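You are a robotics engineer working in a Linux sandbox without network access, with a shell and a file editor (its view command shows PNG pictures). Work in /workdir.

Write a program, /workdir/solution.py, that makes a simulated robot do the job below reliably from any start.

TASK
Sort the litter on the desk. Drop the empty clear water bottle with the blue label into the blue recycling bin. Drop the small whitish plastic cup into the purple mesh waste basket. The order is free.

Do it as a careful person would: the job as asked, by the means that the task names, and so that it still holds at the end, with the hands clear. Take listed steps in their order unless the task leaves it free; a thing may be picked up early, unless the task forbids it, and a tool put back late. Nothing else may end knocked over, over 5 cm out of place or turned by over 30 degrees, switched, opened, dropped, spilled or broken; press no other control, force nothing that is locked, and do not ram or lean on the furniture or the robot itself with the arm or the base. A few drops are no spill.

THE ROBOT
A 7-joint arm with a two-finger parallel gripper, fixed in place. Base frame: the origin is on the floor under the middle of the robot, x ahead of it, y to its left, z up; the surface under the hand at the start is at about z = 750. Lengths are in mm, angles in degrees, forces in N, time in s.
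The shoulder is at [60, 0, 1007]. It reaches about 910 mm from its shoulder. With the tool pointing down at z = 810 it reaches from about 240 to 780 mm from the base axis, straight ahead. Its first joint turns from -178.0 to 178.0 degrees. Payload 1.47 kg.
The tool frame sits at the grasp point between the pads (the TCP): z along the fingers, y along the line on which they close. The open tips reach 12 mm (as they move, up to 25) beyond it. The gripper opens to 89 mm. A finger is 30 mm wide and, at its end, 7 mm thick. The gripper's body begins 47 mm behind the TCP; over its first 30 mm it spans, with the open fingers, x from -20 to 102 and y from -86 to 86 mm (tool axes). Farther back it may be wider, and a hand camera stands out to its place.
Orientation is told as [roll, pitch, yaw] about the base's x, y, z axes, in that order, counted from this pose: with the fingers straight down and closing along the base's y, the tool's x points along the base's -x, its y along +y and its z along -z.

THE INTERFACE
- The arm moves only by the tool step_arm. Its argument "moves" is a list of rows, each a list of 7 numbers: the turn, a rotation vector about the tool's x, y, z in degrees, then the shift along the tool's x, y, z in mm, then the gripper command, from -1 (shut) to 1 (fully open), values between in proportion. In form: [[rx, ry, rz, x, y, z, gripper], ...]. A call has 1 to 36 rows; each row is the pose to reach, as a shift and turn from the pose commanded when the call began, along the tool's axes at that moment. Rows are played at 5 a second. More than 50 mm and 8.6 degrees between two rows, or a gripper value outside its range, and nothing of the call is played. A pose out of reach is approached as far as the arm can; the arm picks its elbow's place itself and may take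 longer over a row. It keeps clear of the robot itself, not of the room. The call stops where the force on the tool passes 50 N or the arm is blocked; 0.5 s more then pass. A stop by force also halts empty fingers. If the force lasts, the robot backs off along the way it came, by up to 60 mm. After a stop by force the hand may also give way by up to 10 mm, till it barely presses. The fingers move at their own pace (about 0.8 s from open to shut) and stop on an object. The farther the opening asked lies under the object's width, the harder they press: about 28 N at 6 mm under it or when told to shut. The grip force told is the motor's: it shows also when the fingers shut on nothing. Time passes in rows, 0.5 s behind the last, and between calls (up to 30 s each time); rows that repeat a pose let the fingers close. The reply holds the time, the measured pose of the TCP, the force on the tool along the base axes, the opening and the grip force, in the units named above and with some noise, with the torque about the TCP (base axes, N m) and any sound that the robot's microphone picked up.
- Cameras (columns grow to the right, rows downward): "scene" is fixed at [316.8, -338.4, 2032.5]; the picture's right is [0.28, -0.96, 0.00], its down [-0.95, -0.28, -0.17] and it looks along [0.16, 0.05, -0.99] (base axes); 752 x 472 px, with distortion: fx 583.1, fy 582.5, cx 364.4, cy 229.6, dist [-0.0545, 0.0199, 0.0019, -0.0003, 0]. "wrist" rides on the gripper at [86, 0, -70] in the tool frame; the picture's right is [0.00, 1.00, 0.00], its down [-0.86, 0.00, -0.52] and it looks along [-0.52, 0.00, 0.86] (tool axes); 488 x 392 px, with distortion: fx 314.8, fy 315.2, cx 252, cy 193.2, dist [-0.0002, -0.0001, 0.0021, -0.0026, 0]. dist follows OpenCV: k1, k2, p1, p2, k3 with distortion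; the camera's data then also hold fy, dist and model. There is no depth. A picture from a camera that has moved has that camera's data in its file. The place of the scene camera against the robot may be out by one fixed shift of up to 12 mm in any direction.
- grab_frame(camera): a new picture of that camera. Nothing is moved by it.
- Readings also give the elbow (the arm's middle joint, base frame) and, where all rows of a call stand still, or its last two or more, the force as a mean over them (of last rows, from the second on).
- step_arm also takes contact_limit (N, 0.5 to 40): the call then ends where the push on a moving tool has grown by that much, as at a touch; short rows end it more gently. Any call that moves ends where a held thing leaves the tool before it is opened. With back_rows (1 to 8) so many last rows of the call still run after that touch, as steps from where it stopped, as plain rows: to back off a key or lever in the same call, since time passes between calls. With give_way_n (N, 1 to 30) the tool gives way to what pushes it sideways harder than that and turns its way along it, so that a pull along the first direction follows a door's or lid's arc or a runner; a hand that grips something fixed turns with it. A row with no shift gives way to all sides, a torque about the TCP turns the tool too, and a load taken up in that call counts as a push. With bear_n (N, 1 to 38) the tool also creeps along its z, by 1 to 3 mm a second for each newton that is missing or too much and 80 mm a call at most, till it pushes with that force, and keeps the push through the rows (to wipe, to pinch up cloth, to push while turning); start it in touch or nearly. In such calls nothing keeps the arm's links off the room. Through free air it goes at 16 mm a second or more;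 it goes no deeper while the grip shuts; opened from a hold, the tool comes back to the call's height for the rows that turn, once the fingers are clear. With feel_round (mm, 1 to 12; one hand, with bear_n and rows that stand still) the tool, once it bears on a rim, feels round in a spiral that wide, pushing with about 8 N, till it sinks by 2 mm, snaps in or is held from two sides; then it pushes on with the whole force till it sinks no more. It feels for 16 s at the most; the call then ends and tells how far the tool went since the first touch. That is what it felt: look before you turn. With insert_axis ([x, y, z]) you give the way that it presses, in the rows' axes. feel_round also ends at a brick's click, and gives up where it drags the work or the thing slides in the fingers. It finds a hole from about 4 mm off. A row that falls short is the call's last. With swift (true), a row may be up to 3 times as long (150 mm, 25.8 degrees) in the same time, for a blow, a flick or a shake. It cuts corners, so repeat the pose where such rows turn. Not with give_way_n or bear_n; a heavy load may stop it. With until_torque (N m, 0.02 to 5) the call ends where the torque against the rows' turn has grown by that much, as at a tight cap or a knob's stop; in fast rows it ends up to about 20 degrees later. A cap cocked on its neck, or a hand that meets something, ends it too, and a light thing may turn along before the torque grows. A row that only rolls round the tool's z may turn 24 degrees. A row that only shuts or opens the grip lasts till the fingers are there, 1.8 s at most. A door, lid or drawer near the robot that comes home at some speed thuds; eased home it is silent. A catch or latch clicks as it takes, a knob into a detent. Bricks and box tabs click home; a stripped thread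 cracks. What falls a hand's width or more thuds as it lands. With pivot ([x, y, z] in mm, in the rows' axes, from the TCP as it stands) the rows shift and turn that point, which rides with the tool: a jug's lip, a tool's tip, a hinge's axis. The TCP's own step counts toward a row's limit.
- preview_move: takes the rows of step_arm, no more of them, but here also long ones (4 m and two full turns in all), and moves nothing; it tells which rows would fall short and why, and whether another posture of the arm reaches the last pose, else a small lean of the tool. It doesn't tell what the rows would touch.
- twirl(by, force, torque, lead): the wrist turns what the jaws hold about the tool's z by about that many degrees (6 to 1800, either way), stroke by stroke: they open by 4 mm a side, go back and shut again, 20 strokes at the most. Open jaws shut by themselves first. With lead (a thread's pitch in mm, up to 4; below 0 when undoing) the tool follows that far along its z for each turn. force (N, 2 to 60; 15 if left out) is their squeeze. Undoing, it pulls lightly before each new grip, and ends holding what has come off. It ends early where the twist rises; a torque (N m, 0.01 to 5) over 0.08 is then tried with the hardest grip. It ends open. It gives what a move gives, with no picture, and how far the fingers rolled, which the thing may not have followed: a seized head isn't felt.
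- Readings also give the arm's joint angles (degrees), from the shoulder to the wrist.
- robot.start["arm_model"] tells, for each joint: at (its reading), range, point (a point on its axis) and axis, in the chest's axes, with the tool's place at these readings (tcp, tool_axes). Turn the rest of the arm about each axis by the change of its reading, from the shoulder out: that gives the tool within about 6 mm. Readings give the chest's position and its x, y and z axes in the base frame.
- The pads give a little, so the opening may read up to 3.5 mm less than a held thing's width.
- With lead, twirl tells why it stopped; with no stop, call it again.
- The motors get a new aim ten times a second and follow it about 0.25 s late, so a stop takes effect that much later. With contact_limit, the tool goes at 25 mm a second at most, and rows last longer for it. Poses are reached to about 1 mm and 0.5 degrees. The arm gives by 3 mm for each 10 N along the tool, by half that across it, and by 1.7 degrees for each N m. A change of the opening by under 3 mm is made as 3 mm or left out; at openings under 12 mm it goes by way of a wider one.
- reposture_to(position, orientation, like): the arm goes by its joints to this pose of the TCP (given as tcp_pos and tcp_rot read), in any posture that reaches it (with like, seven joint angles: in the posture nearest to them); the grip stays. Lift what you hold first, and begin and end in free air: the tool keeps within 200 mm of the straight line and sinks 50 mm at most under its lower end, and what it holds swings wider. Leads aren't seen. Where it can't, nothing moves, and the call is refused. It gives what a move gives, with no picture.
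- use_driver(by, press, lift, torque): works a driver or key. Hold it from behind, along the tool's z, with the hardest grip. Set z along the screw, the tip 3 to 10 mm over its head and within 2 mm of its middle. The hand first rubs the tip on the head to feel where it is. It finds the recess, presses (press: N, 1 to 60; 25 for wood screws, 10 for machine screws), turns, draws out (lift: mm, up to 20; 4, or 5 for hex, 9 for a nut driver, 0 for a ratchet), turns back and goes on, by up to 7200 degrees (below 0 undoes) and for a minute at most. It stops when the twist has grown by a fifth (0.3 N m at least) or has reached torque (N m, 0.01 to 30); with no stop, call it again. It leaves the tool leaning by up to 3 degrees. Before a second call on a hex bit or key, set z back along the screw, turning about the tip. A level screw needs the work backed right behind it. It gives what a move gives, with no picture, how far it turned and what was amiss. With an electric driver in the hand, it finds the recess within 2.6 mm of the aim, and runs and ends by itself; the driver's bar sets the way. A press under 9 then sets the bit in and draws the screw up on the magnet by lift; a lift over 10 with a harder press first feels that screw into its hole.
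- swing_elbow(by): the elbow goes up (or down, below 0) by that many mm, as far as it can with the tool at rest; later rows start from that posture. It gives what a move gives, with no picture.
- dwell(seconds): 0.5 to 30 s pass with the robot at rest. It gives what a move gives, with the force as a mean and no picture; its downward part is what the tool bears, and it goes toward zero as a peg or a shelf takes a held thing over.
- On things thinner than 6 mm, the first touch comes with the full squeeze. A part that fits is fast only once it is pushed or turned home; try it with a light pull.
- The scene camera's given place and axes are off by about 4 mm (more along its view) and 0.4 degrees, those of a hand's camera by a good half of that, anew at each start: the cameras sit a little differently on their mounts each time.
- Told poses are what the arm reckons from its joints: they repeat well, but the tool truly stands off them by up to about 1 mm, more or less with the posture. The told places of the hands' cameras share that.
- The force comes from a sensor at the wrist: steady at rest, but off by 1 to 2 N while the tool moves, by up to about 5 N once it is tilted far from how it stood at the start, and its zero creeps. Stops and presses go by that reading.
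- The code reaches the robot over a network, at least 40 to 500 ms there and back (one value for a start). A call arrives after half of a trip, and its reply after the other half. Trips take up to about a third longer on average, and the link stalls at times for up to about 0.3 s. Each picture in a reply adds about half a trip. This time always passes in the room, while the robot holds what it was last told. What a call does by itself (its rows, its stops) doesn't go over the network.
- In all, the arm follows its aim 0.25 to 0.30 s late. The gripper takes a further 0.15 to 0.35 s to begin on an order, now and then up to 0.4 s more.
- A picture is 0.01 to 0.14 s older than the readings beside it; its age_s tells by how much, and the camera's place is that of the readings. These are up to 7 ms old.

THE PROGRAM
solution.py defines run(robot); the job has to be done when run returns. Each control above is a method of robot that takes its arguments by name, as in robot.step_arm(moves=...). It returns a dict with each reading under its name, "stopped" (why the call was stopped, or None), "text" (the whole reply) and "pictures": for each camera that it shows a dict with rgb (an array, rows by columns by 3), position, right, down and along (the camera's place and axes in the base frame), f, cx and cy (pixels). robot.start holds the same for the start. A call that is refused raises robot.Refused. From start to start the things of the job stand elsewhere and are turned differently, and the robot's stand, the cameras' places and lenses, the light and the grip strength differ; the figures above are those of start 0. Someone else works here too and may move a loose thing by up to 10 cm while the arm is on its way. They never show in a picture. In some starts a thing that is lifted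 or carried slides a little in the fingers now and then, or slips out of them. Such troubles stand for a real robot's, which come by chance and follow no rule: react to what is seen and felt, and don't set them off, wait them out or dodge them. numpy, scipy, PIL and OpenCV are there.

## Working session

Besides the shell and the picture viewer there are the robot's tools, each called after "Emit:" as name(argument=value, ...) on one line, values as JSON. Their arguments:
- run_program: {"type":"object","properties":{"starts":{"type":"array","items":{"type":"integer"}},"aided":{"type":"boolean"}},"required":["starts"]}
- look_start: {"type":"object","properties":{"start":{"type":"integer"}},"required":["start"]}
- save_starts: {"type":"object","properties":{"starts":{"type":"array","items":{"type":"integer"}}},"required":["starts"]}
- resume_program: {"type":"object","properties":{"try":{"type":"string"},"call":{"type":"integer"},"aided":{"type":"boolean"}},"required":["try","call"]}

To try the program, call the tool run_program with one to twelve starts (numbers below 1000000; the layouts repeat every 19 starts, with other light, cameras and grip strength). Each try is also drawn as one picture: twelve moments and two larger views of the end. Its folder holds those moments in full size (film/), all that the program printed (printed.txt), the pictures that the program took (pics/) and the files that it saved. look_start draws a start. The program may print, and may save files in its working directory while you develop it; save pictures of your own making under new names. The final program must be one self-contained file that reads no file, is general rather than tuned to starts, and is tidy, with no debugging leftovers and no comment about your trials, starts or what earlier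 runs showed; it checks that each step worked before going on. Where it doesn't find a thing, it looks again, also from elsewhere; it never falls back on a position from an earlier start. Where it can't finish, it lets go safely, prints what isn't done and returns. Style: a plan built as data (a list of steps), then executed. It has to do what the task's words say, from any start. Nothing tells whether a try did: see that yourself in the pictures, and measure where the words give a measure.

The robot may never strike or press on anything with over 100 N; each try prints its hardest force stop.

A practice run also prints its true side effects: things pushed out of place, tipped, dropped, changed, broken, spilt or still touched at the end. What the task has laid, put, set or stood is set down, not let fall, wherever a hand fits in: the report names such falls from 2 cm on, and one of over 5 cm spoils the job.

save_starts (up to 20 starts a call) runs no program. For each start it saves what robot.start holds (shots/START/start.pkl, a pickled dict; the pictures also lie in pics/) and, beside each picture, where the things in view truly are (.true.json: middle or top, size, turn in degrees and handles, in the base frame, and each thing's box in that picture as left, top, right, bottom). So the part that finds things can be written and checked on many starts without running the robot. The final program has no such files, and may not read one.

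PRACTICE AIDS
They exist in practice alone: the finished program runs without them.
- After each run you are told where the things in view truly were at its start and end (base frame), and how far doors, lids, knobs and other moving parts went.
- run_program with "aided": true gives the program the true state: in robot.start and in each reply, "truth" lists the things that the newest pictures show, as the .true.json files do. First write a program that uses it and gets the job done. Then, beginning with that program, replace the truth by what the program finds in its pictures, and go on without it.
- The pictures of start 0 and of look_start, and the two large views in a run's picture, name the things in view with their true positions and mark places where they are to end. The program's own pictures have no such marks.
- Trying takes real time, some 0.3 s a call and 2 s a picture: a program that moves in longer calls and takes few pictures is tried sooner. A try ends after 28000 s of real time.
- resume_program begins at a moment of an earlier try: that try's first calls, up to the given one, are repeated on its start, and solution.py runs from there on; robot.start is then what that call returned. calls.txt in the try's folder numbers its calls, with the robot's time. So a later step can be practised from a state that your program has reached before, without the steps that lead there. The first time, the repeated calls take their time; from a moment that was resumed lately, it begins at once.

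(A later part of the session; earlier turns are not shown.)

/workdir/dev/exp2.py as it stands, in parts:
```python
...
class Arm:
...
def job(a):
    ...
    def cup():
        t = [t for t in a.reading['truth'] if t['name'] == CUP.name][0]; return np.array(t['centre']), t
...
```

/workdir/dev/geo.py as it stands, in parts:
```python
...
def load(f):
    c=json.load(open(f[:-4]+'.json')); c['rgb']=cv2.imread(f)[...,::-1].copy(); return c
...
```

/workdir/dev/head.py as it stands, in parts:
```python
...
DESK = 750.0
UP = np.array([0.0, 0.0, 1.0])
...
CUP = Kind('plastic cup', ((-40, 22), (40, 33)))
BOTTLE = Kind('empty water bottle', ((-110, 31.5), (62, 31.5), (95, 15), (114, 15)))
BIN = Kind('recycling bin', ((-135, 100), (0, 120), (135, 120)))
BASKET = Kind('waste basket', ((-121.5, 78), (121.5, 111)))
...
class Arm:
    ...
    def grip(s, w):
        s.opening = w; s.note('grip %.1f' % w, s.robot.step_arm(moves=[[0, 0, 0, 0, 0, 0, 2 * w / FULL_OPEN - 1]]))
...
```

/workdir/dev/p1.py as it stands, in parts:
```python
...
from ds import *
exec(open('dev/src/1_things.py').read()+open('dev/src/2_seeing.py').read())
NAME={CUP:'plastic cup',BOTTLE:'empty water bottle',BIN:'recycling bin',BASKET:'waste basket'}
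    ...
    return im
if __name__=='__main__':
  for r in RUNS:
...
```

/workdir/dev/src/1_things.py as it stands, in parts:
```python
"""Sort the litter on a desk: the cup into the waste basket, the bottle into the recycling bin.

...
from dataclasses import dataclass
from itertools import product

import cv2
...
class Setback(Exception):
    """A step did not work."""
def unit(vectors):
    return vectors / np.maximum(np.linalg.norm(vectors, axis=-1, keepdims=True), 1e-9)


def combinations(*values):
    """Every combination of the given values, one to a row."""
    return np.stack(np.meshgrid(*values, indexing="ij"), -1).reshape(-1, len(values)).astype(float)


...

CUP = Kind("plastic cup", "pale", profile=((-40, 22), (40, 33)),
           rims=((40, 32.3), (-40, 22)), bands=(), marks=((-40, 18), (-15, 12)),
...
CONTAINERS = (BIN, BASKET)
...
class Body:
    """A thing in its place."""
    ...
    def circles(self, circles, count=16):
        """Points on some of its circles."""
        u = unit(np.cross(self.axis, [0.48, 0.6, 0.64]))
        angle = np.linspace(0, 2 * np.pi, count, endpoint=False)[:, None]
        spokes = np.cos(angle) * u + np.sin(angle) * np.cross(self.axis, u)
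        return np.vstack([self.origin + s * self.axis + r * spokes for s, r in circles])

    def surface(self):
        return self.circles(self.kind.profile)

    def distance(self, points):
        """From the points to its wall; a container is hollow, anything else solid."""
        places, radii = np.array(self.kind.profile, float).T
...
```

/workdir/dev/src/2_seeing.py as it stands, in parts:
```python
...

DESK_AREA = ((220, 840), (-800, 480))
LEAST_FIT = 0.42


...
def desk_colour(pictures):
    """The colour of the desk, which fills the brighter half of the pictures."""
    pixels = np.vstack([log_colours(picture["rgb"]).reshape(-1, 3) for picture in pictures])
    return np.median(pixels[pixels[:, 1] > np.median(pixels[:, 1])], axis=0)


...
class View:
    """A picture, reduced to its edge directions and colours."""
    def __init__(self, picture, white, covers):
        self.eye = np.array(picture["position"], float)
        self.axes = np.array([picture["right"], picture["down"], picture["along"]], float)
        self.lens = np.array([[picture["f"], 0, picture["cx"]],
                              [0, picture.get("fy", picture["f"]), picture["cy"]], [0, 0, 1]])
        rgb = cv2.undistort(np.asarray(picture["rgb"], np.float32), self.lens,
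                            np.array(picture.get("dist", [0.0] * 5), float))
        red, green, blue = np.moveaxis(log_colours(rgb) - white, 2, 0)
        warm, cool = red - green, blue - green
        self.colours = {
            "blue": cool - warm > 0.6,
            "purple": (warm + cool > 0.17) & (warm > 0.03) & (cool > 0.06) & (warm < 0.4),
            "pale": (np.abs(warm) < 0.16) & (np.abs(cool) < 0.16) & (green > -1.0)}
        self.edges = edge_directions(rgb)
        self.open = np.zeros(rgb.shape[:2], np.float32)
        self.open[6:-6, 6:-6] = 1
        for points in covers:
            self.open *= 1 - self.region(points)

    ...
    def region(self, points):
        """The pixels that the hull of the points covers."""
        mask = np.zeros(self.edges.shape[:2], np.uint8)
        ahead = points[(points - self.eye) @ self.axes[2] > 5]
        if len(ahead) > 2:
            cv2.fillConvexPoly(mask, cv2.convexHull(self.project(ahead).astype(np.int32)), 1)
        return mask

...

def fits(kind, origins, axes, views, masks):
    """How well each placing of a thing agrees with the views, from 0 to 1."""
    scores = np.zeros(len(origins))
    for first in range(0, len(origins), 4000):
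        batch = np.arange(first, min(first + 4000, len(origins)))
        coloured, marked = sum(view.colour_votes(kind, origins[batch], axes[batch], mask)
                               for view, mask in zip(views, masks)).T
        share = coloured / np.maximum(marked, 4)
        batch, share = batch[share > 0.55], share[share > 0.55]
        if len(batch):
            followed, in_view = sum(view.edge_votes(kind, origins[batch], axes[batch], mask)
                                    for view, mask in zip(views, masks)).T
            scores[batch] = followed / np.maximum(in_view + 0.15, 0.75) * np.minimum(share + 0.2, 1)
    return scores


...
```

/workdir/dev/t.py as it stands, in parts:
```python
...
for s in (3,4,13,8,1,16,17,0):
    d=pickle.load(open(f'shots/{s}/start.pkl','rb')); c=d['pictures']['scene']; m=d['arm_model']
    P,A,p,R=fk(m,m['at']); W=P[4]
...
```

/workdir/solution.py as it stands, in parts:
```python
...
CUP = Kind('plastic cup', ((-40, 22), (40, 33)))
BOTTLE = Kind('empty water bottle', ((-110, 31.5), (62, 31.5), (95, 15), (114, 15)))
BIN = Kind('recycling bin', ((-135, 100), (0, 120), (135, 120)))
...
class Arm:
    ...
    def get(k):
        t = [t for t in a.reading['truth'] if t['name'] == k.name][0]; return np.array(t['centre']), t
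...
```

```bash
cd /workdir; python3 - <<'E'
s=open('dev/src/2_seeing.py').read()
s=s[:s.index('def fits(')]
s=s.replace("""DESK_AREA = ((220, 840), (-800, 480))
LEAST_FIT = 0.42
""","""DESK_AREA = ((220, 820), (-780, 480))
LEAST_FIT, CLEAR_FIT = 0.27, 0.5
""")
s+='''class Search:
    """A search for one thing in some views, past the things that are already known."""

    def __init__(self, kind, views, known):
        self.kind, self.views = kind, views
        self.others = [body for body in known if body.kind is not kind]
        screens = [body for body in self.others if kind not in CONTAINERS]
        self.masks = [view.open * np.prod([1 - view.region(body.surface()) for body in screens], 0)
                      .astype(np.float32) for view in views]

    def placings(self, trials, rest):
        """Origins and axes for rows of (x, y, heading)."""
        heading, slope = np.radians(trials[:, 2]), np.radians(rest[1])
        origins = np.column_stack([trials[:, :2], np.full(len(trials), DESK + rest[0])])
        axes = np.cos(slope) * np.column_stack([np.cos(heading), np.sin(heading), 0 * heading])
        return origins, axes + np.sin(slope) * UP

    def votes(self, count, trials, rest):
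        """One kind of votes, summed over the views."""
        batches = [self.placings(batch, rest) for batch in np.array_split(trials, len(trials) // 3000 + 1)]
        return np.vstack([sum(count(view, self.kind, *batch, mask)
                              for view, mask in zip(self.views, self.masks)) for batch in batches]).T

    def colour_share(self, trials, rest):
        coloured, in_view = self.votes(View.colour_votes, trials, rest)
        return coloured / np.maximum(in_view, 4)

    def fit(self, trials, rest):
        """How well each trial agrees with the views, from 0 to 1. Little in view counts for less."""
        followed, in_view = self.votes(View.edge_votes, trials, rest)
        agreement = followed / np.maximum(in_view + 0.1 * len(self.views), 0.75)
        return agreement * np.minimum(self.colour_share(trials, rest) + 0.2, 1)

    def best_resting(self, rest, area, step, ruled_out):
        """The best placing that rests in a given way: on a coarse grid, then on finer ones."""
        turn = 0 if abs(rest[1]) == 90 else 12
        step *= 1.5 if turn else 1
        places = combinations(*(np.arange(low, high + 1, step) for low, high in area), [0])
        free = self.colour_share(places, rest) > 0.55
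        taken = [(body.origin, body.kind.profile[0][1] + 20) for body in self.others]
        for centre, radius in taken + [(origin, 25) for origin in ruled_out]:
            free &= np.linalg.norm(places[:, :2] - centre[:2], axis=1) > radius
        if not free.any():
            return 0.0, None
        trials = (places[free, None] + combinations([0], [0], np.arange(0, 360, turn or 360))).reshape(-1, 3)
        nudges = combinations(*[(-1, 0, 1)] * 3) * (step, step, turn)
        for scale in (0.5, 0.25, 0.25, 0.12, 0.06):
            fits = self.fit(trials, rest)
            leaders = trials[np.argsort(-fits)[:40]]
            trials = np.unique((leaders[:, None] + scale * nudges).reshape(-1, 3), axis=0)
        origins, axes = self.placings(leaders, rest)
        return fits.max(), Body(self.kind, origins[0], axes[0])

    def best(self, area, step, ruled_out=()):
        """The thing as it is best seen in the area, or None."""
        best_fit, best_body = LEAST_FIT, None
        for rest in self.kind.rests:
            fit, body = self.best_resting(rest, area, step, ruled_out)
            if fit > best_fit:
                best_fit, best_body = fit, body
            if best_fit > CLEAR_FIT:
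                break
        return best_body


def holds_something(container, view):
    """Whether a grey patch, too big for a hole in a mesh, shows through the container's mouth."""
    height, radius = container.kind.profile[-1]
    mouth = view.region(container.circles([(height, radius - 15)], 32)) * (view.open > 0)
    pixels_per_mm = view.lens[0, 0] / np.linalg.norm(view.eye - container.origin - 60 * UP)
    disc = cv2.getStructuringElement(cv2.MORPH_ELLIPSE, (int(26 * pixels_per_mm),) * 2)
    patches = cv2.morphologyEx(mouth * view.colours["grey"], cv2.MORPH_OPEN, disc)
    return patches.sum() / pixels_per_mm ** 2 > 800

'''
s=s.replace('''            "pale": (np.abs(warm)''','''            "grey": (warm + cool < 0.17) & (cool - warm < 0.6) & (green > -2.0),
            "pale": (np.abs(warm)''')
open('dev/src/2_seeing.py','w').write(s)
E
cat > dev/src/3_arm.py <<'E'

# ---------------------------------------------------------------- the arm's geometry
# A pose is (x, y, z, lean, roll, spin). At zero angles the fingers point down and the camera is
# on the side away from the robot; lean tips the fingers outward, roll tips them sideways.

SHOULDER = np.array([60.0, 0.0, 1007.0])
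WRIST_BEHIND, WRIST_ASIDE, WRIST_REACH = 247.0, 76.0, 625.0
FULL_OPEN = 89.0
FINGERS_DOWN = np.diag([1.0, -1.0, -1.0])
READING_ZERO = np.diag([-1.0, 1.0, -1.0])
PALM_BOXES = (((-22, 22), (-86, 86), (-110, -47)), ((-65, 40), (-60, 60), (-150, -85)),
              ((40, 115), (-28, 28), (-125, -50)))
# Balls round the forearm, as (back from the wrist, along the wrist's axis, radius), and round
# the last link, as (back from the TCP, radius).
FOREARM_BALLS = np.array([(350, 0, 60), (280, 0, 48), (230, 0, 48), (180, 0, 48), (140, -25, 42),
                          (105, -55, 36), (70, -75, 33), (35, -82, 33), (0, -75, 40),
                          (0, -35, 42), (0, 0, 46)], float)
FLANGE_BALLS = np.array([(150, 44), (200, 44), (250, 44)], float)


def box_points(*spans):
    return combinations(*(np.linspace(low, high, int(abs(high - low) / 25) + 2) for low, high in spans))


PALM = np.vstack([box_points(*box) for box in PALM_BOXES])


def finger_points(opening, side):
    inner, tip = side * opening / 2, 25 - 13 * (opening / FULL_OPEN) ** 2
    return np.vstack([box_points((-15, 15), (inner, inner + side * 8), (-25, tip)),
                      box_points((-18, 18), (inner, inner + side * 28), (-47, -25))])


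def hand_points(opening):
    return np.vstack([PALM, finger_points(opening, -1), finger_points(opening, 1)])


def cylindrical(poses):
    """The poses with (x, y) given as (distance from the shoulder, azimuth)."""
    x, y = poses[..., :1] - SHOULDER[0], poses[..., 1:2]
    return np.concatenate([np.hypot(x, y), np.degrees(np.arctan2(y, x)), poses[..., 2:]], -1)


def cartesian(poses):
    poses = np.asarray(poses, float)
    radius, azimuth = poses[..., :1], np.radians(poses[..., 1:2])
    return np.concatenate([SHOULDER[0] + radius * np.cos(azimuth), radius * np.sin(azimuth), poses[..., 2:]], -1)


def facing(positions):
    return Rotation.from_rotvec(cylindrical(positions)[:, 1:2] * UP, degrees=True)


def frames_of(poses):
    """The tool's axes, as columns, for each pose."""
    turn = Rotation.from_euler("YXZ", poses[:, 3:] * (-1, 1, 1), degrees=True)
    return (facing(poses) * turn).as_matrix() @ FINGERS_DOWN


def poses_of(positions, frames):
    turn = facing(positions).inv() * Rotation.from_matrix(frames @ FINGERS_DOWN)
    return np.hstack([positions, turn.as_euler("YXZ", degrees=True) * (-1, 1, 1)])


def placed(points, positions, frames):
    """Points of the tool's frame in the base frame, for each place of the tool."""
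    return positions[:, None] + points @ frames.transpose(0, 2, 1)


def between(starts, goals, count):
    """Even steps from poses to poses, swinging round the shoulder."""
    return cartesian(np.linspace(cylindrical(starts), cylindrical(goals), count + 1)[1:])


def at_height(poses, height):
    """The poses at another height, leaning out more where they would be out of reach."""
    poses = np.array(poses, float)
    poses[..., 2] = height
    radius, rise = cylindrical(poses)[..., 0], poses[..., 2] - SHOULDER[2]
    while True:
        sin, cos = np.sin(np.radians(poses[..., 3])), np.cos(np.radians(poses[..., 3]))
        stretch = np.hypot(radius - WRIST_BEHIND * sin - WRIST_ASIDE * cos,
                           rise + WRIST_BEHIND * cos - WRIST_ASIDE * sin)
        short = (stretch > WRIST_REACH) & (poses[..., 3] < 75)
        if not short.any():
            return poses
        poses[..., 3] += short


class Kinematics:
    """The arm's joint model, for many postures at once."""

    def __init__(self, start):
        model, chest = start["arm_model"], np.array(start["chest axes"], float)
        origin = np.array(start["chest position"], float)
        self.zero = np.array(model["at"], float)
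        self.limits = np.array(model["range"], float).T + [[5], [-5]]
        self.points = origin + np.array(model["point"]) @ chest
        self.axes = unit(np.array(model["axis"]) @ chest)
        self.tcp = origin + np.array(model["tcp"]) @ chest
        self.tool = (np.array(model["tool_axes"]) @ chest).T

    def forward(self, joints):
        """Each joint's point and axis, and the tool's position and frame."""
        turn, shift = np.tile(np.eye(3), (len(joints), 1, 1)), np.zeros((len(joints), 3))
        points, axes = [], []
        for point, axis, angle in zip(self.points, self.axes, (joints - self.zero).T):
            points.append(turn @ point + shift)
            axes.append(turn @ axis)
            turn = turn @ Rotation.from_rotvec(angle[:, None] * axis, degrees=True).as_matrix()
            shift = points[-1] - turn @ point
        return np.stack(points, 1), np.stack(axes, 1), turn @ self.tcp + shift, turn @ self.tool

    def inverse(self, poses, joints, rounds):
        """The nearest postures that reach the poses, and by how much they miss."""
        frames, lever = frames_of(poses), 300.0
        for _ in range(rounds):
            points, axes, tcp, tool = self.forward(joints)
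            twist = Rotation.from_matrix(frames @ tool.transpose(0, 2, 1)).as_rotvec()
            error = np.hstack([poses[:, :3] - tcp, lever * twist])
            rates = np.concatenate([np.cross(axes, tcp[:, None] - points), lever * axes], 2)
            damped = rates.transpose(0, 2, 1) @ rates + 100 * np.eye(6)
            change = np.degrees(rates @ np.linalg.solve(damped, error[..., None]))[..., 0]
            change /= np.maximum(np.abs(change).max(1, keepdims=True) / 15, 1)
            joints = np.clip(joints + change, *self.limits)
        return joints, np.linalg.norm(error, axis=1)

    def postures(self, poses, swivel=0.0):
        """Elbow-up postures for the poses, with the elbow swivelled to the left by some degrees."""
        joints = np.tile([0.0, -10, 0, 90, 0, 70, 0], (len(poses), 1))
        joints[:, 0] = cylindrical(poses)[:, 1] + swivel
        joints[:, 2], joints[:, 6] = -swivel, -poses[:, 5]
        return self.inverse(poses, joints, 25)[0]

    def room(self, routes, joints, carried, obstacles):
        """The least gap to the obstacles along each route of poses; -inf if it is out of reach."""
        radii = np.concatenate([np.zeros(len(carried)), FOREARM_BALLS[:, 2], FLANGE_BALLS[:, 1]])
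        room = np.full(len(joints), 100.0)
        for poses in np.concatenate([between(a, b, 8) for a, b in zip(routes, routes[1:])]):
            joints, miss = self.inverse(poses, joints, 5)
            points, axes, tcp, tool = self.forward(joints)
            forearm = points[:, 4:5] + (FOREARM_BALLS[:, :2] * (-1, 1)) @ axes[:, 4:6]
            flange = tcp[:, None] - FLANGE_BALLS[:, :1] * tool[:, None, :, 2]
            centres = np.concatenate([placed(carried, tcp, tool), forearm, flange], 1)
            for body in obstacles:
                room = np.minimum(room, (body.distance(centres) - radii).min(1))
            room[miss > 3] = -np.inf
        return room

E
cat > dev/src/4_choice.py <<'E'

# ---------------------------------------------------------------- grasps and drops

SAFE_HEIGHT = 1130.0
STAND_OFF = 75.0
LEAST_ROOM, AMPLE_ROOM = 10.0, 40.0
CUP_TAPER = np.radians(7.0)


@dataclass(frozen=True)
class Grip:
    """How the fingers take a thing: from an opening, through narrower ones, until it is firm."""

    opening: float
    squeeze: tuple
    firm: float


WALL_GRIP = Grip(34.0, (14.0, 4.5), 2.5)
CUP_GRIP = Grip(86.0, (64.0, 61.0, 58.0, 55.0, 52.0, 49.0, 46.0), 1.5)
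BOTTLE_GRIP = Grip(86.0, (65.0, 56.0, 53.0), 4.0)


def tool_frames(closing, pointing, pitch):
    """Frames from the closing line and the fingers' direction, pitched about that line."""
    pointing = Rotation.from_rotvec(closing * pitch, degrees=True).apply(pointing)
    return np.stack([np.cross(closing, pointing), closing, pointing], -1)


def level_directions(heading):
    return np.hstack([np.cos(np.radians(heading)), np.sin(np.radians(heading)), 0 * heading])


def wall_grasps(cup):
    """Pinches of a standing cup's wall, which bears a firm grip where the whole cup would crack."""
    heading, side, pitch = combinations(range(0, 360, 15), (-1, 1), (-15, 0, 15)).T[..., None]
    out = level_directions(heading)
    sin, cos = np.sin(CUP_TAPER), np.cos(CUP_TAPER)
    frames = tool_frames(side * (cos * out - sin * UP), -cos * UP - sin * out, pitch)
    return cup.origin + 36 * UP + 29.5 * out, frames, 0.8 * np.abs(pitch[:, 0])


def top_grasps(cup):
    """Grasps across the foot of a cup that stands upside down."""
    heading, pitch = combinations(range(0, 360, 15), (-15, 0, 15)).T[..., None]
    frames = tool_frames(level_directions(heading), np.tile(-UP, (len(pitch), 1)), pitch)
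    return cup.origin + 26 * UP + 0 * pitch, frames, 0.8 * np.abs(pitch[:, 0])


def side_grasps(body, places):
    """Grasps across a lying thing, at places along its axis."""
    place, side, roll, pitch = combinations(places, (-1, 1), range(-20, 21, 10), range(-45, 46, 15)).T[..., None]
    level = unit(body.axis * (1, 1, 0))
    rolled = Rotation.from_rotvec(level * roll, degrees=True)
    frames = tool_frames(side * rolled.apply(np.cross(UP, level)), rolled.apply(-UP), pitch)
    positions = body.origin + place * body.axis - (2 + 0.15 * np.abs(roll)) * frames[..., 2]
    return positions, frames, (0.4 * np.abs(roll) + 0.15 * np.abs(pitch))[:, 0]


def grasps(body):
    """The grip for a thing, the poses that take it, and how awkward each of them is."""
    if body.kind is BOTTLE:
        grip, (positions, frames, cost) = BOTTLE_GRIP, side_grasps(body, (-12, 10))
    elif body.axis[2] > 0.5:
        grip, (positions, frames, cost) = WALL_GRIP, wall_grasps(body)
    elif body.axis[2] < -0.5:
        grip, (positions, frames, cost) = CUP_GRIP, top_grasps(body)
    else:
        grip, (positions, frames, cost) = CUP_GRIP, side_grasps(body, (-10,))
    poses, palm = poses_of(positions, frames), placed(PALM, positions, frames)
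    usable = ((np.abs(poses[:, 5]) < 150) & (body.distance(palm).min(1) > 8)
              & (palm[..., 2].min(1) > DESK + 40)
              & (placed(hand_points(grip.opening), positions, frames)[..., 2].min(1) > DESK + 3))
    return grip, poses[usable], (cost + 0.06 * np.abs(poses[:, 5]))[usable]


def standing_off(poses):
    """The poses drawn back along the fingers."""
    frames = frames_of(poses)
    back = poses_of(poses[:, :3] - STAND_OFF * frames[..., 2], frames)
    return at_height(back, back[:, 2])


def clear_of_rims(poses, load):
    """The poses at the height where the hand and its load pass over the containers."""
    hang = -placed(load, 0 * poses[:, :3], frames_of(poses))[..., 2].min(1)
    return at_height(poses, np.maximum(SAFE_HEIGHT, DESK + BIN.profile[-1][0] + 45 + hang))


def drops(container, load):
    """Poses that hold the load in the container's mouth, its gap to the rim, and their cost."""
    height, radius = container.kind.profile[-1]
    lean, spin, depth, short = combinations(range(30, 81, 10), (-60, -30, 0, 30, 60), (70, 35, 0), (0, 30)).T
    poses = np.column_stack([np.tile(container.origin, (len(lean), 1)), lean, 0 * lean, spin])
    aims = cartesian(cylindrical(poses) - np.outer(short, np.eye(6)[0]))[:, :2]
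    for _ in range(3):
        points = placed(load, poses[:, :3], frames_of(poses))
        poses[:, :2] += aims - (points.min(1) + points.max(1))[:, :2] / 2
        poses[:, 2] += DESK + height - depth - points[..., 2].min(1)
    points = placed(load, poses[:, :3], frames_of(poses))
    gap = radius - np.linalg.norm(points[..., :2] - container.origin[:2], axis=2).max(1)
    return poses, gap, 0.1 * lean + 0.08 * np.abs(spin) - 0.12 * depth + 0.2 * short


def choose(room, cost, purpose):
    """The candidate with the best balance of room and cost."""
    merit = np.where(room >= LEAST_ROOM, np.minimum(room, AMPLE_ROOM) - cost, -np.inf)
    if not np.isfinite(merit).any():
        raise Setback(f"no room to {purpose}")
    return int(np.argmax(merit))

E
cat > dev/src/5_robot.py <<'E'

# ---------------------------------------------------------------- the robot


class Arm:
    """The robot's controls, with a check after each move."""

    def __init__(self, robot):
        self.robot, self.reading = robot, robot.start
        self.model = Kinematics(robot.start)
        self.opening = FULL_OPEN
        self.load = None  # points on the held thing, in the tool's frame

    @property
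    def frame(self):
        return Rotation.from_euler("xyz", self.reading["tcp_rot"], degrees=True).as_matrix() @ READING_ZERO

    @property
    def pose(self):
        return poses_of(np.array([self.reading["tcp_pos"]], float), self.frame[None])[0]

    def starts(self, count):
        """The present pose and posture, as the start of many routes."""
        return np.tile(self.pose, (count, 1)), np.tile(self.reading["joint angles"], (count, 1))

    def is_at(self, pose):
        turn = Rotation.from_matrix(self.frame.T @ frames_of(pose[None])[0])
        return np.linalg.norm(self.pose[:3] - pose[:3]) < 5 and np.degrees(turn.magnitude()) < 3

    def play(self, turns, shifts, **options):
        """Play rows at the present opening. A held thing is lost once the squeeze on it is gone."""
        rows = np.column_stack([turns, shifts, np.full(len(turns), 2 * self.opening / FULL_OPEN - 1)])
        self.reading = self.robot.step_arm(moves=rows.tolist(), **options)
        stopped = self.reading["stopped"]
        slid = bool(stopped) and "left the tool" in stopped
        if slid:
            self.reading = self.robot.dwell(seconds=1.0)
        if self.load is not None and self.reading["finger_force"] < 0.8:
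            self.load = None
            raise Setback("it slipped out of the fingers")
        if stopped and not slid:
            raise Setback(f"the arm was stopped: {stopped}")

    def move(self, goal, pace=40.0, **options):
        """Go to a pose in rows of about so many mm."""
        for _ in range(4):
            pose, frame = self.pose, self.frame
            path = np.linalg.norm(np.diff(between(pose, goal, 50)[:, :3], axis=0), axis=1).max() * 50
            turn = np.abs(cylindrical(goal) - cylindrical(pose))[[1, 3, 4, 5]].sum()
            rows = between(pose, goal, int(max(path / pace, turn / 7)) + 1)[:36]
            turns = Rotation.from_matrix(frame.T @ frames_of(rows)).as_rotvec(degrees=True)
            self.play(turns, (rows[:, :3] - pose[:3]) @ frame, **options)
            if self.is_at(goal):
                return
        raise Setback("the hand did not reach its pose")

    def set_opening(self, opening):
        self.opening = opening
        self.play(np.zeros((1, 3)), np.zeros((1, 3)))

    def let_go(self, opening):
        self.load = None
        self.set_opening(opening)

    def rise(self):
        """Go straight up to where the hand passes over everything."""
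        goal = clear_of_rims(self.pose[None], PALM if self.load is None else self.load)[0]
        if goal[2] > self.pose[2] + 5:
            self.move(goal, pace=30.0)

    def swing_to(self, pose, posture=None):
        """Go to a pose high over the desk, and into a known posture."""
        posture = self.model.postures(pose[None])[0] if posture is None else posture
        reading = Rotation.from_matrix(frames_of(pose[None])[0] @ READING_ZERO).as_euler("xyz", degrees=True)
        try:
            self.reading = self.robot.reposture_to(position=pose[:3].tolist(), orientation=reading.tolist(),
                                                   like=posture.tolist())
        except self.robot.Refused:
            self.unwind()
        if not self.is_at(pose):
            self.move(pose)

    def unwind(self):
        """Turn the camera back to the outside, the way that takes the last joint from its limit."""
        while abs(self.pose[5]) > 150:
            way = -np.sign(self.reading["joint angles"][6]) or 1.0
            self.play(np.outer(way * np.arange(8, 49, 8), UP), np.zeros((6, 3)))

    def photograph(self):
        """A wrist picture, with the points of whatever hides a part of it."""
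        fingers = [(finger_points(self.reading["gripper_width"], side)[:, None]
                    + box_points(*[(-2, 2)] * 3)).reshape(-1, 3) for side in (-1, 1)]
        carried = fingers + ([] if self.load is None else [self.load])
        covers = [self.pose[:3] + points @ self.frame.T for points in carried]
        return self.robot.grab_frame(camera="wrist")["pictures"]["wrist"], covers


# ---------------------------------------------------------------- the job

# Rounds of viewpoints, as (distance from the shoulder, azimuth, height, lean).
SWEEPS = (((420, -48, 1300, 48), (420, -15, 1300, 42), (420, 20, 1300, 42),
           (370, 35, 1150, 25), (370, 0, 1150, 25), (370, -35, 1150, 25)),
          ((560, -42, 1230, 45), (560, -12, 1230, 42), (560, 15, 1230, 42), (520, 42, 1200, 35),
           (400, 50, 1130, 25), (400, 17, 1130, 25), (400, -17, 1130, 25), (400, -50, 1130, 25)))


class Sorter:
    """The actions of the job. Each raises Setback unless it has worked."""

    def __init__(self, robot):
        self.arm = Arm(robot)
        self.white = None
        self.bodies = {}
        self.ruled_out = []
        self.grip = None
        self.way_in = None  # the poses that led to the last grasp

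    def others(self, kind):
        return [body for body in self.bodies.values() if body.kind is not kind]

    def view(self):
        picture, covers = self.arm.photograph()
        return View(picture, self.white, covers)

    def sweep(self, viewpoints):
        shots = []
        for viewpoint in viewpoints:
            self.arm.swing_to(cartesian((*viewpoint, 0, 0)))
            shots.append(self.arm.photograph())
        if self.white is None:
            self.white = desk_colour([picture for picture, _ in shots])
        return [View(picture, self.white, covers) for picture, covers in shots]

    def look_down_on(self, body, height):
        radius, azimuth = cylindrical(body.origin)[:2]
        self.arm.swing_to(at_height(cartesian((max(radius - 40, 300), azimuth, 0, 30, 0, 0)), height))

    def watch(self, kind):
        """Find a thing again near its last place, until two pictures agree that it lies still."""
        last = None
        for _ in range(6):
            area = [(centre - 130, centre + 130) for centre in self.bodies[kind].origin[:2]]
            body = Search(kind, [self.view()], self.bodies.values()).best(area, 3.0)
            if body is not None and last is not None and body.gap(last) < 4:
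                self.bodies[kind] = body
                return body
            last = body
        raise Setback(f"lost sight of the {kind.name}")

    def find(self, litter, container):
        """Look over the desk for everything, and from other viewpoints if something is missing."""
        self.arm.let_go(FULL_OPEN)
        views = []
        for viewpoints in SWEEPS:
            views += self.sweep(viewpoints)
            for kind in (BIN, BASKET, BOTTLE, CUP):
                if kind in CONTAINERS or kind is litter or kind not in self.put_away:
                    body = Search(kind, views, self.bodies.values()).best(DESK_AREA, 4.0, self.ruled_out)
                    self.bodies.pop(kind, None)
                    if body is not None:
                        self.bodies[kind] = body
            missing = [kind.name for kind in (litter, *CONTAINERS) if kind not in self.bodies]
            if not missing:
                return
        raise Setback(f"the {missing[0]} is nowhere to be seen")
E
echo
```

```text
(no output)
```

```bash
cd /workdir; python3 - <<'E'
s=open('dev/src/5_robot.py').read()
s=s[:s.index('# ---------------------------------------------------------------- the job')].rstrip()+'\n\n'
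s=s.replace('''        posture = self.model.postures(pose[None])[0] if posture is None else posture
''','''        self.rise()
        posture = self.model.postures(pose[None])[0] if posture is None else posture
''')
s=s.replace('''        while abs(self.pose[5]) > 150:
''','''        if abs(self.pose[5]) > 150:
''').replace("np.arange(8, 49, 8), UP), np.zeros((6, 3)))","np.arange(8, 81, 8), UP), np.zeros((10, 3)))")
open('dev/src/5_robot.py','w').write(s)
s=open('dev/src/1_things.py').read()
s=s.replace('''    def surface(self):
        return self.circles(self.kind.profile)
''','''    def surface(self):
        places, radii = np.array(self.kind.profile, float).T
        s = np.union1d(places, np.arange(places[0], places[-1], 30))
        return self.circles(zip(s, np.interp(s, places, radii)))
''').replace("from itertools import product\n","from typing import Callable\n")
open('dev/src/1_things.py','w').write(s)
s=open('dev/src/4_choice.py').read()
s=s.replace("combinations(range(0, 360, 15), (-1, 1), (-15, 0, 15))","combinations(range(0, 360, 15), (-1, 1), range(-30, 31, 15))").replace("(14.0, 4.5), 2.5","(14.0, 4.5, 1.5), 2.5")
open('dev/src/4_choice.py','w').write(s)
E
cat > dev/src/6_job.py <<'E'

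# ---------------------------------------------------------------- the actions

# Rounds of viewpoints, as (distance from the shoulder, azimuth, height, lean).
SWEEPS = (((420, -48, 1300, 48), (420, -15, 1300, 42), (420, 20, 1300, 42),
           (370, 35, 1150, 25), (370, 0, 1150, 25), (370, -35, 1150, 25)),
          ((560, -42, 1230, 45), (560, -12, 1230, 42), (560, 15, 1230, 42), (520, 42, 1200, 35),
           (400, 50, 1140, 25), (400, 17, 1140, 25), (400, -17, 1140, 25), (400, -50, 1140, 25)))
SWIVELS = (-35.0, 0.0, 35.0)


class Sorter:
    """The actions of the job. Each raises Setback unless it has worked."""

    def __init__(self, robot):
        self.arm = Arm(robot)
        self.white = None          # the desk's colour in the wrist camera
        self.bodies = {}           # what stands on the desk, by kind
        self.loose = [BOTTLE, CUP]  # litter that is not yet known to be put away
        self.ruled_out = []        # sightings that did not bear a closer look
        self.grip = None
        self.way_in = None         # the poses high over, just off and at the grasp

    def others(self, kind):
        return [body for body in self.bodies.values() if body.kind is not kind]

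    def view(self):
        picture, covers = self.arm.photograph()
        return View(picture, self.white, covers)

    def sweep(self, viewpoints):
        shots = []
        for viewpoint in viewpoints:
            self.arm.swing_to(cartesian((*viewpoint, 0, 0)))
            shots.append(self.arm.photograph())
        if self.white is None:
            self.white = desk_colour([picture for picture, _ in shots])
        return [View(picture, self.white, covers) for picture, covers in shots]

    def survey(self, kinds, needed):
        """Look over the desk, and again from other viewpoints if a needed thing is missing."""
        views = []
        for viewpoints in SWEEPS:
            views += self.sweep(viewpoints)
            self.bodies = {}
            for kind in kinds:
                body = Search(kind, views, self.others(kind)).best(DESK_AREA, 4.0, self.ruled_out)
                if body is not None:
                    self.bodies[kind] = body
            missing = [kind.name for kind in needed if kind not in self.bodies]
            if not missing:
                return
        self.ruled_out = []
        raise Setback(f"the {missing[0]} is nowhere to be seen")

    def look_down_on(self, body, height, short=40.0):
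        radius, azimuth = cylindrical(body.origin)[:2]
        self.arm.swing_to(at_height(cartesian((max(radius - short, 300), azimuth, 0, 30, 0, 0)), height))

    def watch(self, kind):
        """Find a thing again near its last place, until two pictures agree that it lies still."""
        area = [(centre - 130, centre + 130) for centre in self.bodies[kind].origin[:2]]
        last = None
        for _ in range(6):
            body = Search(kind, [self.view()], self.others(kind)).best(area, 3.0)
            if body is not None and last is not None and body.gap(last) < 5:
                self.bodies[kind] = body
                return body
            last = body
        raise Setback(f"lost sight of the {kind.name}")

    def find(self, litter, container):
        """Find the litter, both containers and whatever other litter is still about."""
        self.arm.let_go(FULL_OPEN)
        self.survey((*CONTAINERS, *self.loose), needed=(*CONTAINERS, litter))

    def approach(self, litter, container):
        """Look at the litter from above, choose a grasp and stop just short of it."""
        self.arm.let_go(FULL_OPEN)
        self.look_down_on(self.bodies[litter], SAFE_HEIGHT)
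        self.ruled_out.append(self.bodies[litter].origin)
        body = self.watch(litter)
        self.ruled_out.pop()
        self.grip, poses, cost = grasps(body)
        swivel = np.repeat(SWIVELS, len(poses))
        poses, cost = np.tile(poses, (len(SWIVELS), 1)), np.tile(cost, len(SWIVELS))
        near = standing_off(poses)
        route = np.stack([at_height(near, SAFE_HEIGHT), near, poses])
        joints = self.arm.model.postures(route[0], swivel)
        room = self.arm.model.room(route, joints, hand_points(self.grip.opening), self.others(litter))
        best = choose(room, cost + 0.1 * np.abs(swivel), f"take the {litter.name}")
        self.way_in = route[:, best]
        self.arm.swing_to(self.way_in[0], joints[best])
        self.arm.move(self.way_in[1])

    def grasp(self, litter, container):
        """Correct the grasp by a close look, feel the way down to it and close until it is firm."""
        planned = self.bodies[litter]
        body = self.watch(litter)
        if body.gap(planned) > 20:
            raise Setback(f"the {litter.name} has moved")
        self.grip, poses, _ = grasps(body)
        change = np.abs(poses - self.way_in[2]).sum(1)
        here, joints = self.arm.starts(len(poses))
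        route = np.stack([here, standing_off(poses), poses])
        room = self.arm.model.room(route, joints, hand_points(self.grip.opening), self.others(litter))
        best = choose(np.where(change < 70, room, -np.inf), 2 * change, f"take the {litter.name}")
        self.way_in[1:] = route[1:, best]
        self.arm.opening = self.grip.opening
        self.arm.move(self.way_in[1])
        self.arm.move(self.way_in[2], pace=20.0, contact_limit=4.0)
        for opening in self.grip.squeeze:
            self.arm.set_opening(opening)
            if self.arm.reading["finger_force"] >= self.grip.firm and self.arm.reading["gripper_width"] > 3.5:
                self.arm.load = (body.surface() - self.arm.pose[:3]) @ self.arm.frame
                return
        raise Setback("the fingers closed on nothing")

    def lift(self, litter, container):
        """Go back out the way the hand came in."""
        self.arm.move(self.way_in[1], pace=15.0)
        self.arm.move(self.way_in[0], pace=30.0)

    def way_to_drop(self, litter, container):
        """The poses that lead from here, over the rims, down into the container's mouth."""
        poses, gap, cost = drops(self.bodies[container], self.arm.load)
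        here, joints = self.arm.starts(len(poses))
        over = clear_of_rims(poses, self.arm.load)
        raised = at_height(here, np.maximum(over[:, 2], clear_of_rims(here, self.arm.load)[:, 2]))
        route = np.stack([here, raised, over, poses])
        carried = np.vstack([hand_points(FULL_OPEN), self.arm.load])
        room = self.arm.model.room(route, joints, carried, self.others(litter))
        return route[1:, choose(np.minimum(room, gap), cost, f"reach into the {container.name}")]

    def carry(self, litter, container):
        """Take the litter to above its container."""
        raised, over, _ = self.way_to_drop(litter, container)
        for pose in (raised, over):
            self.arm.move(pose, pace=30.0)

    def release(self, litter, container):
        """See that the container is still there, lower the litter into its mouth and let go."""
        self.watch(container)
        _, over, inside = self.way_to_drop(litter, container)
        self.arm.move(over, pace=30.0)
        self.arm.move(inside, pace=20.0, contact_limit=5.0)
        self.arm.let_go(FULL_OPEN)
        self.arm.move(over)

    def confirm(self, litter, container):
        """See the litter lying in its container."""
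        self.arm.let_go(FULL_OPEN)
        for height, short in ((1170, 40), (1230, 90)):
            self.look_down_on(self.bodies[container], height, short)
            if holds_something(self.bodies[container], self.view()):
                self.loose.remove(litter)
                return
        raise Setback(f"the {litter.name} is not in the {container.name}")

    def relocate(self, litter, container):
        """With the litter still in the hand, find the containers anew."""
        self.survey(CONTAINERS, needed=CONTAINERS)

    def back_off(self):
        """After a setback: free the fingers unless they hold something, and go up."""
        if self.arm.load is None and self.grip is not None:
            self.arm.let_go(max(self.arm.opening, self.grip.opening))
        self.arm.rise()

    def put_back(self):
        """Set a held thing down where it was taken from."""
        if self.arm.load is not None:
            self.arm.swing_to(self.way_in[0])
            self.arm.move(self.way_in[1], pace=30.0)
            self.arm.move(self.way_in[2] + 2 * np.eye(6)[2], pace=20.0, contact_limit=4.0)
            self.arm.let_go(self.grip.opening)
            self.arm.move(self.way_in[1])

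E
cat > dev/src/7_plan.py <<'E'

# ---------------------------------------------------------------- the plan

CHORES = ((CUP, BASKET), (BOTTLE, BIN))
# Each action, with the one to go back to if it fails with the hand empty.
ROUTINE = ((Sorter.find, Sorter.find), (Sorter.approach, Sorter.find), (Sorter.grasp, Sorter.approach),
           (Sorter.lift, Sorter.find), (Sorter.carry, Sorter.confirm), (Sorter.release, Sorter.confirm),
           (Sorter.confirm, Sorter.find))
MOST_SETBACKS = 9


@dataclass(frozen=True)
class Step:
    action: Callable
    fallback: Callable
    litter: Kind
    container: Kind


def make_plan():
    return [Step(action, fallback, litter, container)
            for litter, container in CHORES for action, fallback in ROUTINE]


def attempt(robot, action, *arguments):
    """Do an action; tell what went wrong, or None."""
    try:
        action(*arguments)
    except (Setback, robot.Refused) as trouble:
        return str(trouble)
    return None


def execute(robot, sorter, plan):
    """Work through the plan, going back after a setback and giving a chore up after too many."""
    setbacks = {step.litter: 0 for step in plan}
    index = 0
    while index < len(plan):
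        step = plan[index]
        trouble = attempt(robot, step.action, sorter, step.litter, step.container)
        if trouble is None:
            index += 1
            continue
        print(f"{step.action.__name__} ({step.litter.name}): {trouble}")
        setbacks[step.litter] += 1
        attempt(robot, sorter.back_off)
        chore = {other.action: place for place, other in enumerate(plan) if other.litter is step.litter}
        if setbacks[step.litter] > MOST_SETBACKS:
            attempt(robot, sorter.put_back)
            index = max(chore.values()) + 1
        else:
            index = chore[step.fallback if sorter.arm.load is None else Sorter.carry]


def run(robot):
    sorter = Sorter(robot)
    execute(robot, sorter, make_plan())
    attempt(robot, sorter.arm.swing_to, cartesian((380, 0, 1280, 25, 0, 0)))
    for litter, container in CHORES:
        state = "NOT DONE: could not get the" if litter in sorter.loose else "Done: dropped the"
        print(f"{state} {litter.name} into the {container.name}.")
E
cat > dev/src/9_dev.py <<'E'


# ======== practice wrapper
import pickle as _pk, time as _time
_LOG = open('log.txt', 'w')
def log(*a): print(*a, file=_LOG, flush=True)
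_STD = ('clock','tcp_pos','tcp_rot','contact_force','torque','gripper_width','finger_force','joint angles','elbow','chest position','chest axes','mean force',"joints allow a turn about the tool's z of")
class _Spy:
    def __init__(s, robot): s.r = robot; s.start = robot.start; s.Refused = robot.Refused; s.n = 0; s.T = {t['name']: t for t in robot.start.get('truth', [])}; s.shots = []; s.last = robot.start
    def __getattr__(s, name):
        def call(**kw):
            s.n += 1
            try: rep = getattr(s.r, name)(**kw)
            except s.Refused as e: log(s.n, name, 'REFUSED', e); raise
            for t in rep.get('truth', []): s.T[t['name']] = t
            if name == 'grab_frame':
                s.shots.append(dict(n=s.n, tag=_TAG[0], pic=rep['pictures'][kw['camera']], T=dict(s.T), reading={k: v for k, v in s.last.items() if k not in ('pictures', 'truth')}, load=_S[0].arm.load))
            else:
                s.last = rep
                log(s.n, name[:4], rep['clock'], np.round(rep['tcp_pos']).astype(int).tolist(), 'J', np.round(rep['joint angles']).astype(int).tolist(), 'F', rep['contact_force'], 'w', rep['gripper_width'], 'f', rep['finger_force'], *[l for l in rep['text'].split('\n') if l.split(':')[0] not in _STD])
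            return rep
        return call
_TAG = ['']; _S = [None]; _SPY = [None]
_NAME = {CUP: 'plastic cup', BOTTLE: 'empty water bottle', BIN: 'recycling bin', BASKET: 'waste basket'}
_br = Search.best_resting
def _best_resting(self, rest, *a):
    t0 = _time.process_time(); fit, b = _br(self, rest, *a); t = _SPY[0].T.get(_NAME[self.kind]); err = ''
    if t and b is not None: err = 'err %s tilt %s' % ((b.origin - (30 * b.axis if self.kind is BOTTLE else 0) - t['centre'])[:2].round().tolist(), t['tilt'])
    log('    see', self.kind.name, rest[1], len(self.views), 'fit %.2f' % fit, b and (b.origin[:2].round().tolist(), round(np.degrees(np.arctan2(b.axis[1], b.axis[0])))), err, '%.1fs' % (_time.process_time() - t0))
    return fit, b
Search.best_resting = _best_resting
_ch = choose
def choose(room, cost, purpose):
    log('    choose', purpose, len(room), 'max room %.0f' % room.max()); k = _ch(room, cost, purpose); log('    CHOSE', purpose, 'room %.0f cost %.0f' % (room[k], cost[k])); return k
_at = attempt
def attempt(robot, action, *a):
    if _S[0] is None: _S[0] = a[0]
    _TAG[0] = action.__name__; log('==', action.__name__); r = _at(robot, action, *a)
    if r: log('SETBACK', action.__name__, r)
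    if action.__name__ == 'approach' and not r: log('    way', _S[0].way_in.round().tolist())
    return r
_run = run
def run(robot):
    _SPY[0] = _Spy(robot)
    try: _run(_SPY[0])
    finally: _pk.dump(dict(shots=_SPY[0].shots, white=_S[0].white), open('shots.pkl', 'wb'))
E
cat > dev/build.sh <<'E'
cd /workdir; cat dev/src/[1-7]_*.py > dev/final.py
if [ "$1" = final ]; then cp dev/final.py solution.py; else cat dev/final.py dev/src/9_dev.py $1 > solution.py; fi
E
sh dev/build.sh
cat > dev/k1.py <<'E'
import sys,time,pickle,json,glob; sys.path.insert(0,'dev')
from final import *
np.set_printoptions(precision=0,suppress=True,linewidth=200)
NAME={CUP:'plastic cup',BOTTLE:'empty water bottle',BIN:'recycling bin',BASKET:'waste basket'}
def truth(T,kind):
    t=T[NAME[kind]]; c=np.array(t['centre'],float)
    if kind in CONTAINERS: return Body(kind,np.array([*c[:2],DESK]),UP)
    if kind is CUP: return Body(kind,c,UP)
    ax=np.array([-np.sin(np.radians(t['yaw'])),np.cos(np.radians(t['yaw'])),0]); return Body(kind,c+30*ax,ax)
def layout(s):
    T={t['name']:t for f in glob.glob(f'shots/{s}/pics/*.true.json') for t in (lambda j: j if isinstance(j,list) else j.get('things',j))(json.load(open(f)))}
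    return pickle.load(open(f'shots/{s}/start.pkl','rb')),{k:truth(T,k) for k in NAME}
def plan(M,B,kind,cont):
    grip,poses,cost=grasps(B[kind]); others=[b for k,b in B.items() if k is not kind and k is not CUP]
    sw=np.repeat(SWIVELS,len(poses)); poses,cost=np.tile(poses,(3,1)),np.tile(cost,3); near=standing_off(poses); route=np.stack([at_height(near,SAFE_HEIGHT),near,poses])
    J=M.postures(route[0],sw); room=M.room(route,J,hand_points(grip.opening),others); k=choose(room,cost+0.1*abs(sw),'take')
    g=poses[k]; load=(B[kind].surface()-g[:3])@frames_of(g[None])[0]
    p,gap,c=drops(B[cont],load); here=np.tile(route[0,k],(len(p),1)); over=clear_of_rims(p,load); raised=at_height(here,np.maximum(over[:,2],clear_of_rims(here,load)[:,2]))
    r2=M.room(np.stack([here,raised,over,p]),np.tile(J[k],(len(p),1)),np.vstack([hand_points(89),load]),others); j=choose(np.minimum(r2,gap),c,'drop')
    return '%s sw%d room %.0f -> %s over %.0f/%.0f room %.0f gap %.0f'%(g[3:],sw[k],room[k],p[j][2:],over[j][2],over[j][3],r2[j],gap[j])
if __name__=='__main__':
  for s in range(19):
    st,B=layout(s); M=Kinematics(st); t0=time.time()
    if s==2:
        J=np.array([[10,34,14,98,-11,47,30.]]); P,A,tcp,R=M.forward(J); p=poses_of(tcp,R); print('known contact',p,M.room(np.stack([p,p]),J,hand_points(89),[B[BIN]]))
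    print(s,plan(M,B,CUP,BASKET),'|',plan(M,B,BOTTLE,BIN),'%.1fs'%(time.time()-t0),flush=True)
E
python3 dev/k1.py
```

```text
0 [-1. -7. -4.] sw0 room 92 -> [1044.   30.    0.  -30.] over 1151/45 room 50 gap 62 | [ -0.   0. -17.] sw0 room 100 -> [1077.   60.    0.    0.] over 1157/60 room 37 gap 43 3.2s
1 [ 0.  7. -0.] sw0 room 77 -> [1037.   30.    0.    0.] over 1144/39 room 38 gap 64 | [ -0.   0. -22.] sw0 room 100 -> [1112.   60.    0.    0.] over 1157/60 room 40 gap 41 3.0s
known contact [[615. 223. 812.   2.  -0. -23.]] [-4.]
2 [-1. -7. -5.] sw0 room 55 -> [1044.   30.    0.  -30.] over 1151/30 room 47 gap 62 | [ -8. -18. -25.] sw0 room 31 -> [1078.   60.    0.    0.] over 1158/60 room 38 gap 44 3.0s
3 [ 0.  7. -2.] sw0 room 70 -> [1037.   30.    0.    0.] over 1144/30 room 38 gap 64 | [ -0.   0. -28.] sw0 room 100 -> [1077.   60.    0.    0.] over 1157/60 room 37 gap 43 3.1s
4 [  4.   6. -33.] sw0 room 66 -> [1044.   30.    0.   30.] over 1151/44 room 51 gap 63 | [ -0.   0. -16.] sw0 room 100 -> [1077.   60.    0.    0.] over 1157/60 room 37 gap 42 2.8s
5 [  4.   6. -36.] sw0 room 31 -> [1038.   30.    0.    0.] over 1145/43 room 38 gap 64 | [ -0.   0. -17.] sw0 room 100 -> [1077.   60.    0.    0.] over 1157/60 room 37 gap 43 3.0s
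6 [ 0. -7.  1.] sw0 room 100 -> [1038.   30.    0.    0.] over 1145/30 room 38 gap 64 | [ -0.   0. -28.] sw0 room 47 -> [1077.   60.    0.    0.] over 1157/60 room 38 gap 44 3.0s
7 [ 0. -7.  2.] sw0 room 94 -> [1038.   30.    0.    0.] over 1145/48 room 37 gap 64 | [ -0.   0. -16.] sw0 room 100 -> [1077.   60.    0.    0.] over 1157/60 room 37 gap 43 3.0s
8 [-0. -7. -3.] sw0 room 51 -> [1044.   30.    0.  -30.] over 1151/36 room 48 gap 62 | [ -0.   0. -17.] sw0 room 100 -> [1077.   60.    0.    0.] over 1157/60 room 37 gap 43 3.0s
9 [  7.   1. -82.] sw0 room 31 -> [1040.   40.    0.   30.] over 1147/56 room 44 gap 60 | [ -0.   0. -16.] sw0 room 100 -> [1077.   60.    0.    0.] over 1157/60 room 37 gap 43 3.0s
10 [-0. -7. -4.] sw0 room 54 -> [1038.   30.    0.    0.] over 1145/33 room 38 gap 64 | [ -0.   0. -22.] sw0 room 100 -> [1077.   60.    0.    0.] over 1157/60 room 36 gap 42 2.9s
11 [ 16.   2. -19.] sw0 room 40 -> [1041.   30.    0.    0.] over 1148/30 room 40 gap 71 | [ -0.   0. -22.] sw0 room 100 -> [1077.   60.    0.    0.] over 1157/60 room 38 gap 43 2.7s
12 [-1. -7. -7.] sw0 room 72 -> [1044.   30.    0.  -30.] over 1151/30 room 47 gap 63 | [ -0.   0. -23.] sw0 room 38 -> [1077.   60.    0.    0.] over 1157/60 room 38 gap 44 2.8s
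13 [-0. -7. -2.] sw0 room 94 -> [1038.   30.    0.    0.] over 1145/30 room 38 gap 64 | [ -0.   0. -22.] sw0 room 100 -> [1077.   60.    0.    0.] over 1157/60 room 38 gap 43 2.7s
14 [-0. -7. -1.] sw0 room 86 -> [1038.   30.    0.    0.] over 1145/30 room 39 gap 64 | [ -0.   0. -24.] sw35 room 44 -> [1077.   60.    0.    0.] over 1157/60 room 38 gap 44 2.6s
15 [  1.   7. -11.] sw0 room 54 -> [1038.   30.    0.    0.] over 1145/30 room 38 gap 64 | [ -0.   0. -23.] sw0 room 100 -> [1077.   60.    0.    0.] over 1157/60 room 37 gap 43 2.4s
16 [  7.   2. -71.] sw0 room 41 -> [1044.   30.    0.   30.] over 1151/30 room 56 gap 62 | [ -0.   0. -23.] sw35 room 47 -> [1077.   60.    0.    0.] over 1157/60 room 38 gap 44 2.5s
17 [-0. -7. -0.] sw0 room 100 -> [1038.   30.    0.    0.] over 1145/48 room 37 gap 64 | [ -0.   0. -16.] sw0 room 100 -> [1077.   60.    0.    0.] over 1157/60 room 36 gap 41 2.5s
18 [-0. -7. -1.] sw0 room 96 -> [1044.   30.    0.  -30.] over 1151/30 room 46 gap 62 | [ -0.   0. -19.] sw0 room 100 -> [1112.   60.    0.    0.] over 1157/60 room 40 gap 41 2.6s
```

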